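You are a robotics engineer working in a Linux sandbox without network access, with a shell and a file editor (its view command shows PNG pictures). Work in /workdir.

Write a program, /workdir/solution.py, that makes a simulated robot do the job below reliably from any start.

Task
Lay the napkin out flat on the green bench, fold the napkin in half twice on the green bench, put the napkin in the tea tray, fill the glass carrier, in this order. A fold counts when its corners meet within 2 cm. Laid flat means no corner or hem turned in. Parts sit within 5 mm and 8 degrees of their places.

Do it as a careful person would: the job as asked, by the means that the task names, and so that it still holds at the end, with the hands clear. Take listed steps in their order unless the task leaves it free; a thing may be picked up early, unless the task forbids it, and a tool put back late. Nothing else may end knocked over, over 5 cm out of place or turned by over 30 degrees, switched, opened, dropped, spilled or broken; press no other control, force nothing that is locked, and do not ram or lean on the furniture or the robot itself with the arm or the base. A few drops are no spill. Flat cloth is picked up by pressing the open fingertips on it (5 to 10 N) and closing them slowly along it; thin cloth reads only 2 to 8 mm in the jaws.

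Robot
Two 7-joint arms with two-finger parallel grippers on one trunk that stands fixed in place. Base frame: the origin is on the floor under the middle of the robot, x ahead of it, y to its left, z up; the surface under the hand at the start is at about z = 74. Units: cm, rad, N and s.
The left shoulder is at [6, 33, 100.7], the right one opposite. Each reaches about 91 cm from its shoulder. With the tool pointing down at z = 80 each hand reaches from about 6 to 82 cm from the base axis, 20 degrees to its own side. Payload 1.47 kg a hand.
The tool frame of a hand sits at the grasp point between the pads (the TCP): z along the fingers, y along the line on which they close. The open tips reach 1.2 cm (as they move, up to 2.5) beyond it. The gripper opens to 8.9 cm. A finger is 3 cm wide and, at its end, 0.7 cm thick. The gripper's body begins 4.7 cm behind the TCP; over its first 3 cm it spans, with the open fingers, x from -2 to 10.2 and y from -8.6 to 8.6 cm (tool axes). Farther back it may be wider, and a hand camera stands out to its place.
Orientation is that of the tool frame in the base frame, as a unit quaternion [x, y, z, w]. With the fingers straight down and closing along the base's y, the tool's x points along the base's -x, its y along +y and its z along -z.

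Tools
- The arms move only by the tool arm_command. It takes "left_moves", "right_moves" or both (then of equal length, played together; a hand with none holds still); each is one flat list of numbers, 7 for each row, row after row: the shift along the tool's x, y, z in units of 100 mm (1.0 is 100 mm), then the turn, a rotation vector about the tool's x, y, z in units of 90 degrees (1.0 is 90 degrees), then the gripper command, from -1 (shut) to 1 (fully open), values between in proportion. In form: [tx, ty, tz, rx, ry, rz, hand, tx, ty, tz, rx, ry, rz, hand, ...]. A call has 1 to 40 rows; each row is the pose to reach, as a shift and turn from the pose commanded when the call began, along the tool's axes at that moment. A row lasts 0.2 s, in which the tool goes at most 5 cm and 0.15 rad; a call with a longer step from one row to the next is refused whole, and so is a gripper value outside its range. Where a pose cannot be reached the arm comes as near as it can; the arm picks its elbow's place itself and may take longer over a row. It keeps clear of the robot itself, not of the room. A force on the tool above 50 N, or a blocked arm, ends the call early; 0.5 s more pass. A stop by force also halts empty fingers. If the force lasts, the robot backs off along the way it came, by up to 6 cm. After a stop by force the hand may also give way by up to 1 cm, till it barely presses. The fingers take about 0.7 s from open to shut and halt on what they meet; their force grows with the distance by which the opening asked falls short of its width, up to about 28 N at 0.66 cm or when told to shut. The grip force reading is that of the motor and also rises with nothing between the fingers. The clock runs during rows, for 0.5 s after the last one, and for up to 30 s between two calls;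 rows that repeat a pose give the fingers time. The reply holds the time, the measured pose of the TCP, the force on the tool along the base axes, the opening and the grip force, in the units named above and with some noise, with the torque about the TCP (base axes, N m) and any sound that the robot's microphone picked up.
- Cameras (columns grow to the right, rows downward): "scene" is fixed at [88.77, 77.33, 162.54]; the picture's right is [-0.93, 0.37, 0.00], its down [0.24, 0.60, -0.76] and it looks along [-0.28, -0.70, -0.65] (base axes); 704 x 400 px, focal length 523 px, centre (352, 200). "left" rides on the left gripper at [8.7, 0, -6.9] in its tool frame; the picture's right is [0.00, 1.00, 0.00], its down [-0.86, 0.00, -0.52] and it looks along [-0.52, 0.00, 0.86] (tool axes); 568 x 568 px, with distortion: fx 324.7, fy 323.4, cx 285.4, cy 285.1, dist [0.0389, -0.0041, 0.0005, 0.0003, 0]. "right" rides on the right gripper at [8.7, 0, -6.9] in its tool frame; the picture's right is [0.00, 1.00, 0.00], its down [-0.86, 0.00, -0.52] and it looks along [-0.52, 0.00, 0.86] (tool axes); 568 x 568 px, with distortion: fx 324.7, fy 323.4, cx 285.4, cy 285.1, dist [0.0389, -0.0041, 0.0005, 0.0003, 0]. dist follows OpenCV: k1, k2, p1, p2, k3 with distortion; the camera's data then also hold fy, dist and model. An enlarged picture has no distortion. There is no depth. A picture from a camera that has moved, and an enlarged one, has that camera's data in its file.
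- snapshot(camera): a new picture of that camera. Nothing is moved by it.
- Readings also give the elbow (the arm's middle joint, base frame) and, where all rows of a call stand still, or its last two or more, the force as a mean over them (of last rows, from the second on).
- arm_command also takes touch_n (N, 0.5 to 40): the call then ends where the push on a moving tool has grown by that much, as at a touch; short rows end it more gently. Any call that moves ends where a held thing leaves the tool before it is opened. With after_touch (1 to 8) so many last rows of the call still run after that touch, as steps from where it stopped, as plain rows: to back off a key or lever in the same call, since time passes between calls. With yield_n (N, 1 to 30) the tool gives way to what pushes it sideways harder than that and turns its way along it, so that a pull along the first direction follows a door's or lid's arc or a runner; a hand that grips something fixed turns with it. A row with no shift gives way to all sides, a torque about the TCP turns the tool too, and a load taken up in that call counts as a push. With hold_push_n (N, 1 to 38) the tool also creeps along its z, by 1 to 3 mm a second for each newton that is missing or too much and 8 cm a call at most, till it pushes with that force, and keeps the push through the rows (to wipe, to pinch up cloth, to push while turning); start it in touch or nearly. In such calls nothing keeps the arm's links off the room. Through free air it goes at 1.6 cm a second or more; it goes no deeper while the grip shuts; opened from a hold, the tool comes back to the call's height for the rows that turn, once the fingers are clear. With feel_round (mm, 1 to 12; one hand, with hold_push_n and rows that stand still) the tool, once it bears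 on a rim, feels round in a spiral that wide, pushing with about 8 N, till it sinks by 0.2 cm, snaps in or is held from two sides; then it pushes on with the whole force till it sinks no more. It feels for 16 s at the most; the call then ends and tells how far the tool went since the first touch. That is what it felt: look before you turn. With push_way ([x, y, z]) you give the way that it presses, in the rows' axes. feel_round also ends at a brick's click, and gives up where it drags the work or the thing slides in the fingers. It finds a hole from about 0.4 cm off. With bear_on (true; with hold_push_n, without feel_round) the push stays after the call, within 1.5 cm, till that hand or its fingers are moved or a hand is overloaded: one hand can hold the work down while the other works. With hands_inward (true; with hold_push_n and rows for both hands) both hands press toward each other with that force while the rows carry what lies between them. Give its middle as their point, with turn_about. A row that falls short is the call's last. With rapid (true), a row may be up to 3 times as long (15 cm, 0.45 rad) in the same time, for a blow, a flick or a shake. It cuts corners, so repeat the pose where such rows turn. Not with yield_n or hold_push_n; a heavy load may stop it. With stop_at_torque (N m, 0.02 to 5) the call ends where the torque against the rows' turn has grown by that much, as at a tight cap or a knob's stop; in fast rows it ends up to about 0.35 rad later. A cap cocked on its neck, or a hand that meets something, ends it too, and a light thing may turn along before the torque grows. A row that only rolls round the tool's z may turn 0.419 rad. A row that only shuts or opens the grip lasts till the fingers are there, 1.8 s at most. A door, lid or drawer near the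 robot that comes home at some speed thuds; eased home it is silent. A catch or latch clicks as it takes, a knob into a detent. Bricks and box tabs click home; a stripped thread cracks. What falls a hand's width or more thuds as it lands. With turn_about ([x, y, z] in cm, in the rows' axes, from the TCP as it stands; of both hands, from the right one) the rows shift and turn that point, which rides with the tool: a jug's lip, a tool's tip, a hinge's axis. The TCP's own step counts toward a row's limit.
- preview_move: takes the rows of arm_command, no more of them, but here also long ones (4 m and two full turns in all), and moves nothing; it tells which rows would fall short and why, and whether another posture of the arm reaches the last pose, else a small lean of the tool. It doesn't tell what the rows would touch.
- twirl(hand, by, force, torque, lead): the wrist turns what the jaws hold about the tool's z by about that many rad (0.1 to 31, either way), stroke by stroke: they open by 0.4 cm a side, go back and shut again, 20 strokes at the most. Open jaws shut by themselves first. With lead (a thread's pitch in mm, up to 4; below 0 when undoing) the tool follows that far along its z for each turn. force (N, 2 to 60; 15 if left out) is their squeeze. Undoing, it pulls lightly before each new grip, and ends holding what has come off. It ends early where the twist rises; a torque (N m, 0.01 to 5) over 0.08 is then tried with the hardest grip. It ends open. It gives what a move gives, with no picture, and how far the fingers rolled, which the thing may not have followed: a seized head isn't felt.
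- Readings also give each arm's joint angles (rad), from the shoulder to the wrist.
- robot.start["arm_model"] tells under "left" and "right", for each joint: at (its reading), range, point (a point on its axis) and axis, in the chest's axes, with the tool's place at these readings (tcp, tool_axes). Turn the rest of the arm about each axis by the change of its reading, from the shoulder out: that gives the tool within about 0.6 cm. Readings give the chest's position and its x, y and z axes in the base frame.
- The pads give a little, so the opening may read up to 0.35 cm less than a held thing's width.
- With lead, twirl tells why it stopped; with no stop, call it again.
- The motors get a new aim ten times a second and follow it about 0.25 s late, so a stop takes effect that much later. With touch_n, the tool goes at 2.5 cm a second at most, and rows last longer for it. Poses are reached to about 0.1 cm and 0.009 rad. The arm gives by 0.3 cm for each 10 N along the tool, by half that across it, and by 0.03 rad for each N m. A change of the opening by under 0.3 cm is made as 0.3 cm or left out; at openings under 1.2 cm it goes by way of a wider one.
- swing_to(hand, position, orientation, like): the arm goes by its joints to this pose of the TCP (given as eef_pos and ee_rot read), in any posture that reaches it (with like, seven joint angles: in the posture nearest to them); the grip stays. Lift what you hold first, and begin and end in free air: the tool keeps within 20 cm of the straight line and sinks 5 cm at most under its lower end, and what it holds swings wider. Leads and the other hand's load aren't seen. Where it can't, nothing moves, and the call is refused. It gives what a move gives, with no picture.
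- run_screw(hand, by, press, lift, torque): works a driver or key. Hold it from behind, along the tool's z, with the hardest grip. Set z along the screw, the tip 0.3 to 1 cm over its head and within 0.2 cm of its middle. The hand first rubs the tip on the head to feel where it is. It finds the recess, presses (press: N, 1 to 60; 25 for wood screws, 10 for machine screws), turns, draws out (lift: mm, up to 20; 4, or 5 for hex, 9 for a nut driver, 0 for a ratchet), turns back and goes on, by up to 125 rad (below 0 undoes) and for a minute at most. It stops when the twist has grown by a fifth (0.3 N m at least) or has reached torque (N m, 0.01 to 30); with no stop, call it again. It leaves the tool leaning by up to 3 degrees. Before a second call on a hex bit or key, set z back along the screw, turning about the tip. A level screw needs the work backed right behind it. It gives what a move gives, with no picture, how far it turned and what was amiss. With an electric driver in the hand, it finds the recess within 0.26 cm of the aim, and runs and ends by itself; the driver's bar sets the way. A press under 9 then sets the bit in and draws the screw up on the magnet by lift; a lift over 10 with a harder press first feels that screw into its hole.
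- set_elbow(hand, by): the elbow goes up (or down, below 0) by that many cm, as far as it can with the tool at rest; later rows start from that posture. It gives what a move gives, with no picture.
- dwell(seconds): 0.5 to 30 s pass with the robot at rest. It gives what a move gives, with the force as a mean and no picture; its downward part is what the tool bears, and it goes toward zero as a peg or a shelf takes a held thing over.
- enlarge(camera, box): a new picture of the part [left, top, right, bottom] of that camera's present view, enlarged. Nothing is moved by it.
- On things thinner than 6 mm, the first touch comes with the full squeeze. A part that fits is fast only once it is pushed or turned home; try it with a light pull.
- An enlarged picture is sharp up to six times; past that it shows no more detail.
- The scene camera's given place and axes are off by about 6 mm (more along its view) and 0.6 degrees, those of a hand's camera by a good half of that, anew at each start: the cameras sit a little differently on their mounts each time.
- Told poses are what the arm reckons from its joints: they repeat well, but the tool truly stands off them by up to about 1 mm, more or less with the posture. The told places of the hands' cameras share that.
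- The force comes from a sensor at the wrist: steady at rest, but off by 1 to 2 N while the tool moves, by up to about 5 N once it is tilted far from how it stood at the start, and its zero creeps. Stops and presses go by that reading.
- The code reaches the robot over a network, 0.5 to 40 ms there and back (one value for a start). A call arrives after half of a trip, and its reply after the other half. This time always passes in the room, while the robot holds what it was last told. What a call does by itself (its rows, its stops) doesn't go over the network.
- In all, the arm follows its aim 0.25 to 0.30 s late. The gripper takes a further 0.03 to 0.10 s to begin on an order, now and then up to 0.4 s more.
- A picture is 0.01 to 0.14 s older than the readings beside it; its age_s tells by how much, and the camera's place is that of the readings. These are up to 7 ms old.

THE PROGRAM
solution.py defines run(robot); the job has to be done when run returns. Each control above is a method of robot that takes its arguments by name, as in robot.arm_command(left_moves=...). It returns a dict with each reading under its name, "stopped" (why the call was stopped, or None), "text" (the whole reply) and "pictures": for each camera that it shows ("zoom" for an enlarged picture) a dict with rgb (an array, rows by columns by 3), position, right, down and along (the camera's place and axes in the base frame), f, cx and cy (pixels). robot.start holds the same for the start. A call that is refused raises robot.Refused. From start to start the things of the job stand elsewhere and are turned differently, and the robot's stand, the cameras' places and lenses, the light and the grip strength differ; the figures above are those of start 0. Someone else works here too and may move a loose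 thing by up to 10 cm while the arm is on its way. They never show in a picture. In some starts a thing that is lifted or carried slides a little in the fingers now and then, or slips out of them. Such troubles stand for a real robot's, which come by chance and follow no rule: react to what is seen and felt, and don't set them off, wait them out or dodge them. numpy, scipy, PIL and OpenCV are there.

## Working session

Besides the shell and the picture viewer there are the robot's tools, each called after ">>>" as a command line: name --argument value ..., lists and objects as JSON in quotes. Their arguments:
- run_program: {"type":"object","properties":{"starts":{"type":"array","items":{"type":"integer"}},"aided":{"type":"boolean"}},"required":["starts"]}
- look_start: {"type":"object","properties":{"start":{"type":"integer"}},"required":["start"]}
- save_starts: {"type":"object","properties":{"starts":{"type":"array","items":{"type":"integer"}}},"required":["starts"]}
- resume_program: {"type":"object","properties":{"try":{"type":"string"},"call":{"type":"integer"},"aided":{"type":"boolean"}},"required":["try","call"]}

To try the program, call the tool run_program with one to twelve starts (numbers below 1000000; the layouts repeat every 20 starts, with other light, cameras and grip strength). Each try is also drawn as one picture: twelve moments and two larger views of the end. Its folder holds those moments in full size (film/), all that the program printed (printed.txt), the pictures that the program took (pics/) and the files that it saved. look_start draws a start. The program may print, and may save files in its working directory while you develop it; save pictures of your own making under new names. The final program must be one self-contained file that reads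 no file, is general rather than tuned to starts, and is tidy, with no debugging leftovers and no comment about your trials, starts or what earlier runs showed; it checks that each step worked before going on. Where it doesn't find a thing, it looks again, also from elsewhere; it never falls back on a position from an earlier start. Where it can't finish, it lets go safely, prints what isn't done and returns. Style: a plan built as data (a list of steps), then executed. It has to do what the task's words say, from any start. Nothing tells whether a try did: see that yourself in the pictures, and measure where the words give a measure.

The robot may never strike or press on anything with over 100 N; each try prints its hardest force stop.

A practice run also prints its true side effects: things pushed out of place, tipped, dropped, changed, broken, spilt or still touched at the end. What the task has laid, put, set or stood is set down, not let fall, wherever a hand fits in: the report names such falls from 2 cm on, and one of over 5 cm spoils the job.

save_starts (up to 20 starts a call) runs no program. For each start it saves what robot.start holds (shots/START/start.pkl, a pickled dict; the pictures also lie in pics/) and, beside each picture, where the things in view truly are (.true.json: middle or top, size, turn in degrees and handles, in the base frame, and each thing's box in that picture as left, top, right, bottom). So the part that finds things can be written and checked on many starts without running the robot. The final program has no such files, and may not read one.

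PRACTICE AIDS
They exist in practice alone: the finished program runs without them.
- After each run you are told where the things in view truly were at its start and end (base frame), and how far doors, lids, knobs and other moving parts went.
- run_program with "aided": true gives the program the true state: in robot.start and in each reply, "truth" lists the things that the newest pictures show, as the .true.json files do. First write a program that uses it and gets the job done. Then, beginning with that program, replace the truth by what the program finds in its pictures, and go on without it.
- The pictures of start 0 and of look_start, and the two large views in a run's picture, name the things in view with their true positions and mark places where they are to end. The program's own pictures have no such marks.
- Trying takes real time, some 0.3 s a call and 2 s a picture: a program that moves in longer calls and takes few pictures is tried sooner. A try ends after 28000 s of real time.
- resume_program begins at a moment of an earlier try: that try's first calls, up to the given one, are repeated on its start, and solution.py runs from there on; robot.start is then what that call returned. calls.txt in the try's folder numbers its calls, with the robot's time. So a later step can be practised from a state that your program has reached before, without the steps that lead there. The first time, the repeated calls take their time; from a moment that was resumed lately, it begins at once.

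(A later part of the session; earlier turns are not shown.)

View /workdir/viz/a.jpg

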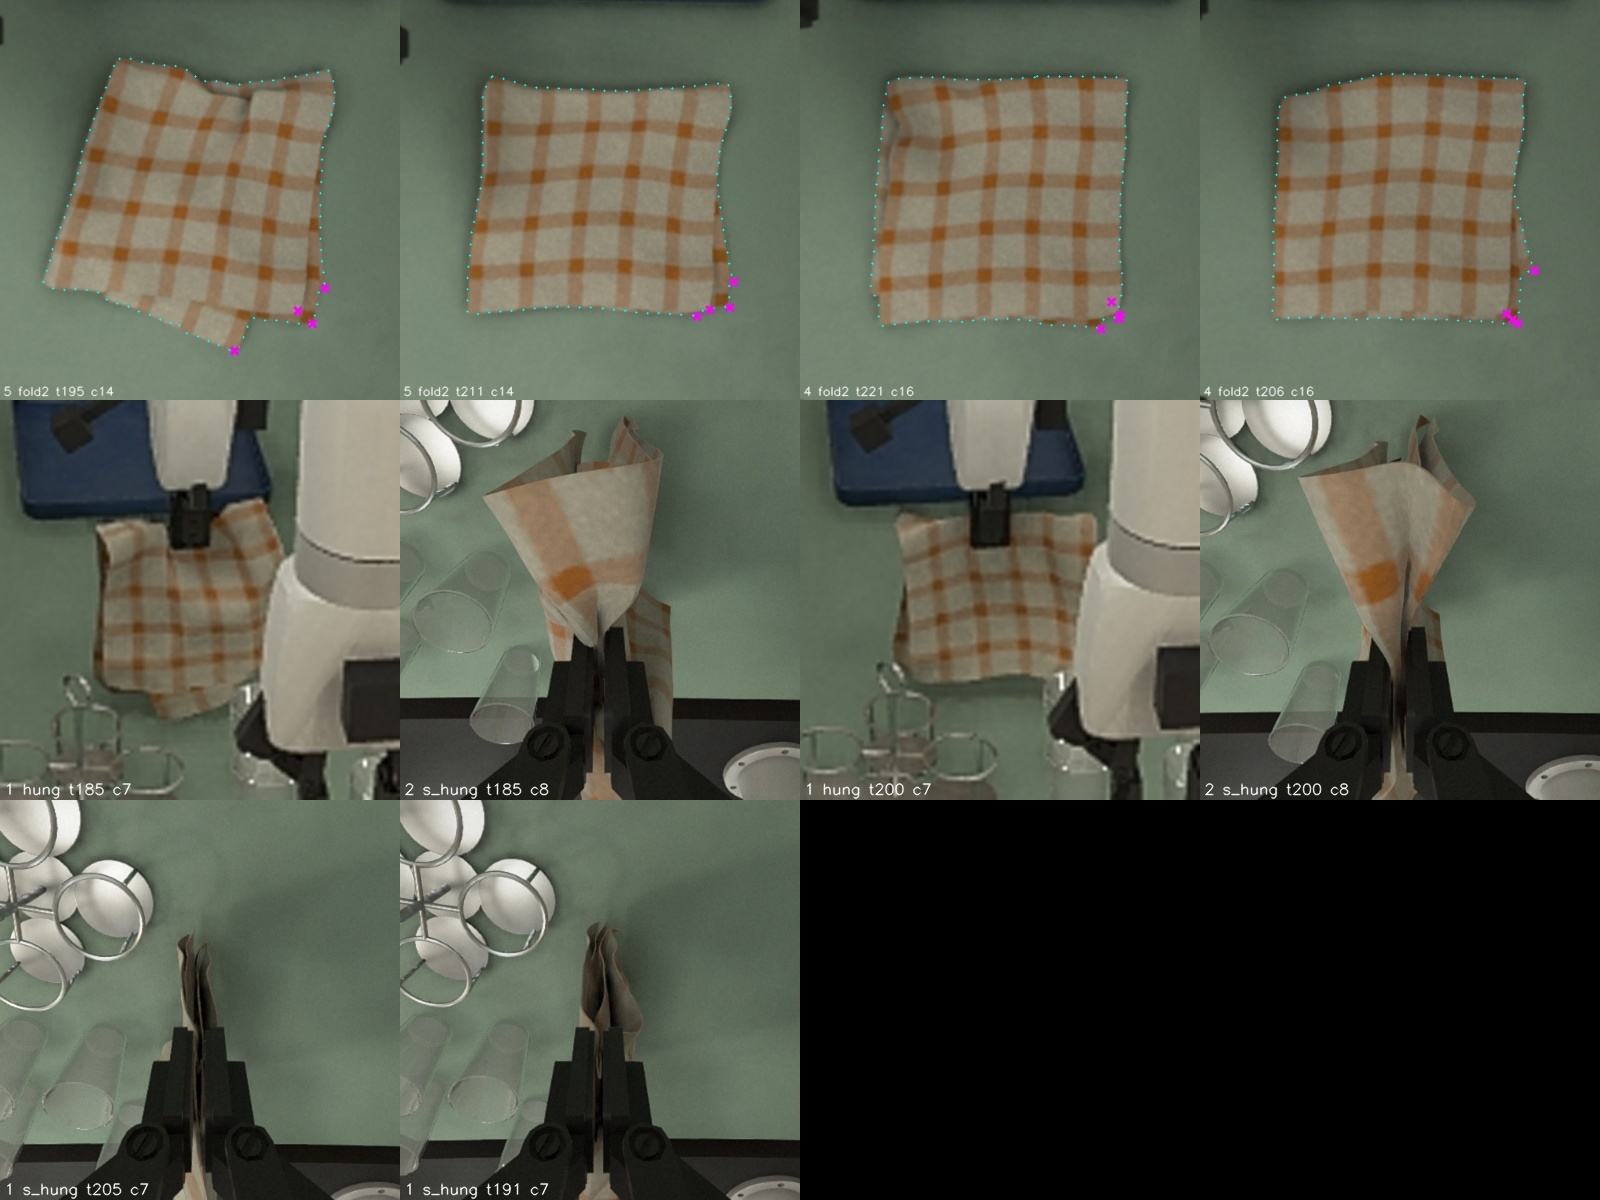

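```bash
cd /workdir && wc -l parts/*.py && cat parts/p1_geometry.py parts/p2_view.py parts/p3_cloth.py
```

```text
    90 parts/p1_geometry.py
    90 parts/p2_view.py
   221 parts/p3_cloth.py
   160 parts/p4_things.py
   341 parts/p5_arms.py
   188 parts/p6_bench.py
   181 parts/p7_pinch.py
   330 parts/p8_napkin.py
   216 parts/p9_fold.py
   171 parts/pa_glasses.py
    64 parts/pb_plan.py
  2052 total
"""Lay a napkin flat, fold it twice, put it in the tea tray and fill the glass carrier.

Lengths are in cm and angles in degrees, all in the robot's base frame.
"""
import contextlib
import itertools
import math
from dataclasses import dataclass, replace
from functools import cached_property

import cv2
import numpy as np
from scipy import ndimage, optimize
from scipy.interpolate import RBFInterpolator
from scipy.spatial import cKDTree
from scipy.spatial.transform import Rotation

# ---------------------------------------------------------------- sizes
BENCH = 74.0                        # height of the bench top
NAPKIN = 33.5                       # side of the napkin
CHECK, STRIPE = 3.35, 0.92          # period of its checks, width of a stripe
TRAY_HALF, TRAY_BASE, TRAY_ROUND = 12.4, 12.0, 1.8      # half widths, corner radius
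TRAY_RIM, TRAY_FLOOR = BENCH + 2.2, BENCH + 0.4
GLASS_RADIUS, GLASS_RIM = 2.7, BENCH + 8.0
RING_RADIUS, RING_OFFSET, RING_HEIGHT = 2.76, 5.2, BENCH + 4.55
WIRE, FLOOR_RADIUS, HANDLE_TOP = 0.16, 3.0, BENCH + 13.3

SHOULDER = {"left": np.array([6.0, 33.0, 100.7]), "right": np.array([6.0, -33.0, 100.7])}
HANDS = tuple(SHOULDER)
SIDE = {"left": 1, "right": -1}
CLEAR = BENCH + 20.0                # a hand travels over everything at this height
OPEN = 8.9                          # widest opening of the jaws
CAMERA = np.array([8.7, 0.0, -6.9])  # place of a hand's camera in its tool frame


class Failure(Exception):
    """A step could not be done."""


class Moved(Failure):
    """Something is no longer where it was last seen."""


# ---------------------------------------------------------------- geometry
def unit(angle):
    """Unit vector(s) in the plane of the bench."""
    return np.stack([np.cos(np.radians(angle)), np.sin(np.radians(angle))], -1)


def heading(vector):
    return np.degrees(np.arctan2(vector[..., 1], vector[..., 0]))


def norm(vector):
    return np.linalg.norm(vector, axis=-1)


def wrap(angle, period=360.0):
    return (angle + period / 2) % period - period / 2


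def turned(vector, angle):
    return norm(vector) * unit(heading(vector) + angle)


def between(start, goal, share):
    return start + share * (goal - start)


def at_height(xy, z):
    xy = np.asarray(xy, float)
    return np.concatenate([xy, np.broadcast_to(z, xy.shape[:-1])[..., None]], -1)


def crossing(point_a, way_a, point_b, way_b):
    """Where two lines in the plane meet."""
    return point_a + way_a * np.linalg.solve(np.array([way_a, -way_b]).T, point_b - point_a)[0]


def square(centre, turn, half):
    """Corners of a square: near left, near right, far right, far left at turn 0."""
    return centre + half * math.sqrt(2) * unit(turn + np.array([135.0, 225.0, 315.0, 45.0]))


def square_distance(xy, centre, turn, half):
    """Signed distance of points from a square's outline, below 0 inside."""
    local = np.abs((xy - centre) @ unit(turn + np.array([0.0, 90.0])).T) - half
    return norm(np.maximum(local, 0)) + np.minimum(local.max(-1), 0)


# ---------------------------------------------------------------- pictures
class View:
    """A picture and its camera; mount is the camera's error (shift in cm, turn in degrees)."""

    def __init__(self, picture, mount=np.zeros(6)):
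        self.picture = picture
        told = np.array([picture["right"], picture["down"], picture["along"]], float)
        self.place = np.array(picture["position"], float) + mount[:3] @ told
        self.axes = Rotation.from_rotvec(mount[3:], degrees=True).as_matrix() @ told

    def pixels(self, points):
        """Where points of the room show in the picture (column, row)."""
        picture = self.picture
        local = (points - self.place) @ self.axes.T
        depth = np.maximum(local[..., 2], 0.1)
        x, y = local[..., 0] / depth, local[..., 1] / depth
        if picture.get("dist") is not None:
            k1, k2, p1, p2, k3 = picture["dist"]
            r2 = np.minimum(x * x + y * y, 3.0)
            gain = 1 + r2 * (k1 + r2 * (k2 + r2 * k3))
            x, y = (x * gain + 2 * p1 * x * y + p2 * (r2 + 2 * x * x),
                    y * gain + p1 * (r2 + 2 * y * y) + 2 * p2 * x * y)
        return np.stack([x * picture["f"] + picture["cx"],
                         y * picture.get("fy", picture["f"]) + picture["cy"]], -1)


class Map:
    """A view redrawn as seen from straight above, true to scale at one height."""

    def __init__(self, view, centre, half, z=BENCH, cell=0.1):
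        self.view, self.z, self.cell = view, z, cell
        self.origin = np.asarray(centre, float) - half
        steps = np.arange(0, 2 * half, cell)
        self.grid = self.origin + np.stack(np.meshgrid(steps, steps), -1)
        pixels = view.pixels(at_height(self.grid, z)).astype(np.float32)
        rgb = view.picture["rgb"].astype(np.float32)
        self.seen = ((pixels > 1) & (pixels < np.array(rgb.shape[1::-1]) - 2)).all(-1)
        rgb = cv2.remap(cv2.GaussianBlur(rgb, (0, 0), 0.6), pixels[..., 0], pixels[..., 1],
                        cv2.INTER_LINEAR, borderMode=cv2.BORDER_REPLICATE)
        self.rgb = rgb  # DBG
        logs = np.log(rgb + 4)
        red, blue = logs[..., 0] - logs[..., 1], logs[..., 2] - logs[..., 1]
        green = self.seen & (0.65 * red + 0.35 * blue < -0.04) & (blue < 0.12) & (rgb[..., 1] > 50)
        if green.mean() < 0.01:
            green = np.ones_like(green)
        # Colours are taken relative to the bench, which cancels the light and the colour cast.
        self.red, self.blue = red - np.median(red[green]), blue - np.median(blue[green])
        self.pale = 0.65 * self.red + 0.35 * self.blue      # the same in sun and in shade
        self.light = logs[..., 1] - np.median(logs[..., 1][green])

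    def sample(self, image, xy):
        index = np.moveaxis((np.asarray(xy) - self.origin) / self.cell, -1, 0)[::-1]
        return ndimage.map_coordinates(image, index, np.float32, order=1, mode="nearest")

    def lifted(self, xy, z):
        """Where points at height z show in this map, and by what factor they are enlarged."""
        eye = self.view.place
        scale = (eye[2] - self.z) / (eye[2] - z)
        return eye[:2] + (xy - eye[:2]) * scale, scale

    def blur(self, image, size):
        return cv2.GaussianBlur(image.astype(np.float32), (0, 0), size / self.cell)

    def distance(self, mask):
        """Distance of every cell from the mask."""
        return cv2.distanceTransform((~mask).astype(np.uint8), cv2.DIST_L2, 5) * self.cell

    def outline(self, mask):
        """The outer edge of a mask, anticlockwise, with a point every millimetre."""
        contours, _ = cv2.findContours(mask.astype(np.uint8), cv2.RETR_EXTERNAL,
                                       cv2.CHAIN_APPROX_NONE)
        contour = max(contours, key=cv2.contourArea)
        if cv2.contourArea(contour, oriented=True) < 0:
            contour = contour[::-1]
        points = ndimage.gaussian_filter1d(contour[:, 0] * self.cell, 1.2, axis=0, mode="wrap")
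        points = np.vstack([points, points[:1]]) + self.origin
        length = np.r_[0, np.cumsum(norm(np.diff(points, axis=0)))]
        even = np.arange(0, length[-1], 0.1)
        return np.stack([np.interp(even, length, column) for column in points.T], -1)


def largest_patch(mask, weight):
    """The connected part of the mask that holds the most weight, with its holes filled."""
    labels, count = ndimage.label(mask)
    if count == 0:
        return mask
    sums = ndimage.sum(weight, labels, np.arange(1, count + 1))
    return ndimage.binary_fill_holes(labels == 1 + np.argmax(sums))


# ---------------------------------------------------------------- the napkin in a picture
@dataclass(eq=False)
class Tip:
    """A place on the napkin's outline where a hand could pinch it."""
    xy: np.ndarray
    hems: tuple             # headings of the outline from there, the anticlockwise one first
    cramped: tuple = (0, 0)  # for each hem, how far the outline strays from it where a pinch would be
    match: float = 0.0      # how well the checks there fit a corner of the napkin
    stripes: tuple = (0, 0)  # for each hem of that corner, 1 if it carries a stripe
    missing: float = None   # at a spread napkin's corner, how far the cloth stays short of it
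    shared: int = None      # at a folded napkin's corner, the hem that leads to the other corner to be taken

    @property
    def is_corner(self):
        return self.match > 0.78

    @property
    def doubt(self):
        """0 for a clean corner of the napkin, more for one that is rumpled or turned in."""
        return min(4.0, 15 * max(0.0, 0.93 - self.match)) + 2 * max(0.0, (self.missing or 0.0) - 0.5)

    @property
    def opening(self):
        return (self.hems[1] - self.hems[0]) % 360

    @property
    def outward(self):
        return self.hems[0] + self.opening / 2 + 180


@dataclass
class Weave:
    """Tells where the points of a smooth layer of the napkin lie, from the crossings of its stripes."""
    fit: RBFInterpolator
    found: np.ndarray       # the crossings that were found, in cm along the stripes
    origin: np.ndarray = None

    @property
    def is_complete(self):
        return len(self.found) >= 95 and np.allclose(np.ptp(self.found, axis=0), 9 * CHECK)

    @property
    def margins(self):
        """With the origin in the napkin's middle: how far its far and left hems lie beyond their last stripes."""
        return self.origin + NAPKIN / 2 - self.found.max(0)

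    def at(self, points):
        """The places of points, given in cm along the stripes from the origin, ahead and to the left."""
        return self.fit(self.origin + np.reshape(points, (-1, 2))).reshape(np.shape(points))


class Cloth:
    """The napkin as one map shows it: its mask, outline and tips."""

    def __init__(self, chart, front=0.0):
        self.chart = chart
        warm = (chart.blur(chart.pale, 0.08) > 0.065) & (chart.blur(chart.red - chart.blue, 0.08) > 0.04)
        red = chart.blur(chart.red, 0.15)
        dots = (red > 0.34) & (red - chart.blur(red, 1.0) > 0.08) & (chart.light > -1.2) & chart.seen
        mask = warm & (chart.light > -1.1) & chart.seen & (chart.grid[..., 0] > front)
        mask = ndimage.binary_opening(mask & (chart.distance(dots) < 4.0), iterations=2)
        self.mask = largest_patch(mask, dots)
        self.area = self.mask.sum() * chart.cell ** 2
        self.found = self.area > 25 and dots[self.mask].mean() > 0.02
        if self.found:
            self.centre = chart.grid[self.mask].mean(0)
            self.outline = chart.outline(self.mask)
            fingers = (chart.light < -0.9) & (chart.blur(chart.blue - chart.red, 0.2) < 0.25)
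            hidden = np.pad(~chart.seen[1:-1, 1:-1], 1, constant_values=True)
            hidden |= ndimage.binary_opening(fingers & ~self.mask, iterations=round(0.6 / chart.cell))
            self.whole = chart.distance(hidden)[self.mask].min() > 0.4

    def tips(self):
        """The pointed places of the outline."""
        line = self.outline
        ahead, behind = np.roll(line, -16, 0) - line, np.roll(line, 16, 0) - line
        angle = (heading(behind) - heading(ahead)) % 360
        sharpest = angle == ndimage.minimum_filter1d(angle, 21, mode="wrap")
        return [self.tip(index) for index in np.flatnonzero(sharpest & (angle < 140))]

    def edges(self):
        """Places all along the outline."""
        return [self.plain_tip(index) for index in range(0, len(self.outline), 30)]

    def corners(self):
        """Where the hems of a spread-out napkin meet or would meet, anticlockwise from near left."""
        line, tips, corners = self.outline, self.tips(), []
        box = cv2.boxPoints(cv2.minAreaRect(line.astype(np.float32)))
        for way in sorted(heading(box - box.mean(0)), key=lambda way: (way - 90) % 360):
            index = (line @ unit(way)).argmax()
            arms = [line[(index + side * np.arange(45, 125)) % len(line)] for side in (1, -1)]
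            ways = np.array([arm[40:].mean(0) - arm[:40].mean(0) for arm in arms])
            point = crossing(arms[0].mean(0), ways[0], arms[1].mean(0), ways[1])
            tip = min(tips, key=lambda tip: norm(tip.xy - point) - 2 * tip.match, default=None)
            missing = max(0.0, (point - line[index]) @ unit(way))
            if tip is None or (not tip.is_corner and missing > 1.0) or norm(tip.xy - point) > 3:
                tip = self.plain_tip(norm(line - point).argmin())
            if tip.match < 0.85 and missing < 1.6:
                tip = replace(tip, xy=point, cramped=(0, 0))
            hems = tip.hems if tip.match > 0.9 else tuple(heading(ways))
            corners.append(replace(tip, hems=hems, missing=missing))
        return corners

    def checks(self, way, inset=0.0):
        """The checks of the top layer, followed outward from the middle; None if they are not regular."""
        red = self.chart.blur(self.chart.red, 0.3)
        peaks = (red == ndimage.maximum_filter(red, round(2.2 / self.chart.cell))) & (red > 0.3)
        dots = cKDTree(self.chart.grid[peaks & (self.chart.distance(~self.mask) > inset)])
        if dots.n < 12:
            return None
        steps = CHECK * np.mgrid[-6:7, -6:7].reshape(2, -1).T
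        places = dots.data[dots.query(self.centre)[1]] + steps @ unit(self.frame(way)[1] + np.array([0, 90]))
        for ring in (1, 2, 3, 4, 5, 6, 6, 6):
            gap, index = dots.query(places)
            near = (gap < 1.1) & (np.abs(steps).max(1) < (ring + 0.5) * CHECK)
            if near.sum() < 7:
                return None
            fit = RBFInterpolator(steps[near], dots.data[index[near]], smoothing=5)
            places = fit(steps)
        return Weave(fit, steps[near])

    @cached_property
    def weave(self):
        """The weave of a spread-out napkin, with the origin in its middle; None if it is not all in sight."""
        weave = self.checks(0)
        if weave is None or not weave.is_complete:
            return None
        # Of two opposite hems, one carries a stripe.
        middles = square((weave.found.min(0) + weave.found.max(0)) / 2, 0, (CHECK - STRIPE) / 2)
        return replace(weave, origin=middles[norm(weave.fit(middles) - self.centre).argmin()])

    def top_layer(self, way, margins, size):
        """The weave of a folded napkin's top layer, with the origin in the corner ahead and to the left."""
        weave = self.checks(way, 1.8)
        if weave is None:
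            return None
        middle = weave.found.mean(0)
        place = weave.fit(middle[None])[0]
        rough = middle + size - [self.depth(place, self.frame(way)[1] + turn) for turn in (180, 270)]
        return replace(weave, origin=rough + wrap(margins - rough, CHECK))

    def frame(self, way):
        """The middle, the turn (near to way) and the two sizes of the napkin, taken as a rectangle."""
        turn = way + wrap(cv2.minAreaRect(self.outline.astype(np.float32))[2] - way, 90)
        axes = unit(turn + np.array([0, 90]))
        low, high = np.percentile(self.outline @ axes.T, (9, 91), axis=0)
        return (low + high) / 2 @ axes, turn, high - low

    def ends_of_side(self, way):
        """The two ends of that side of the napkin which faces a way, the right one first."""
        middle, turn, size = self.frame(way)
        axes, ends = unit(turn + np.array([0, 90])), []
        for side in (-1, 1):
            local = (self.outline - middle) @ axes.T * (1, side)
            short = size / 2 - local
            ahead, aside = (np.median(local[(np.abs(short[:, 1 - k] - 3.5) < 2) & (local[:, k] > 0), k]) for k in (0, 1))
            ends.append(middle + (ahead, side * aside) @ axes)
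        return np.array(ends)

    def depth(self, point, way):
        """How far the outline lies from a point within it, going one way."""
        local = (self.outline - point) @ unit(way + np.array([0, 90])).T
        return np.median(local[(local[:, 0] > 0) & (np.abs(local[:, 1]) < 4), 0])

    def stray(self):
        """How far corners and hems lie from where the weave of a spread-out napkin puts them."""
        weave = self.weave if self.area > 0.95 * NAPKIN ** 2 else None
        if weave is None:
            return np.inf
        corners = square(0, 0, NAPKIN / 2)
        places = weave.at(np.linspace(corners, np.roll(corners, 1, 0), 30))
        stray = cKDTree(self.outline).query(places)[0]
        for tip in self.tips():     # a corner that shows all its checks is not turned in
            stray -= 0.6 * (tip.match > 0.9) * (norm(places - tip.xy) < 3)
        trace("   weave", len(weave.found), "area", self.area / NAPKIN ** 2, "corners", stray[0], "hems", stray[3:-3].max(0))  # DBG
        return stray.max()

    def plain_tip(self, index):
        """The tip at an outline point, with the ways that the outline takes from there."""
        line = self.outline
        arms = [line[(index + way * np.arange(4, 64)) % len(line)] - line[index] for way in (1, -1)]
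        hems = [heading(arm[20:40].mean(0) - arm[:15].mean(0)) for arm in arms]
        return Tip(line[index], tuple(hems), tuple(np.abs(arm @ unit(hem + 90)).mean()
                                                    for arm, hem in zip(arms, hems)))

    def tip(self, index):
        """Fit the checks beside an outline point to each kind of corner that the napkin has."""
        line = self.outline
        arms = [line[(index + way * np.arange(4, 24)) % len(line)] for way in (1, -1)]
        ways = np.array([arm[10:].mean(0) - arm[:10].mean(0) for arm in arms])
        ways /= norm(ways)[:, None]
        tip = self.plain_tip(index)
        if not 45 < (heading(ways[1]) - heading(ways[0])) % 360 < 130:
            return tip
        point = crossing(arms[0].mean(0), ways[0], arms[1].mean(0), ways[1])
        if norm(point - tip.xy) < 0.6:
            tip.xy = point
        steps = np.arange(0.2, 3.9, 0.2)
        u, v = (axis.ravel() for axis in np.meshgrid(steps, steps))
        u, v = u[u + v < 6.0], v[u + v < 6.0]
        sides = [np.array([scale * unit(heading(way) + turn) for scale in (0.78, 0.9, 1.0, 1.08)
                           for turn in (-8, 0, 8)]) for way in ways]
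        points = (tip.xy + u[:, None] * sides[0][:, None, None]
                  + v[:, None] * sides[1][None, :, None]).reshape(-1, len(u), 2)
        tone = np.interp(self.chart.sample(self.chart.red, points), (0.15, 0.31, 0.6), (0, 1, 2))
        tone -= tone.mean(1, keepdims=True)
        for first, second in itertools.product((0, 1), repeat=2):
            pattern = stripe_share(u, first) + stripe_share(v, second)
            pattern -= pattern.mean()
            match = (tone @ pattern / (norm(tone) * norm(pattern) + 1e-9)).max()
            if match > tip.match:
                tip.match, tip.stripes = match, (second, first)
        return tip


def stripe_share(distance, hem_is_striped):
    """1 on a stripe and 0 between stripes, at a distance from a hem."""
    middle = STRIPE / 2 if hem_is_striped else CHECK - STRIPE / 2
    return np.clip((STRIPE / 2 - np.abs(wrap(distance - middle, CHECK))) / 0.3 + 0.5, 0, 1)
```

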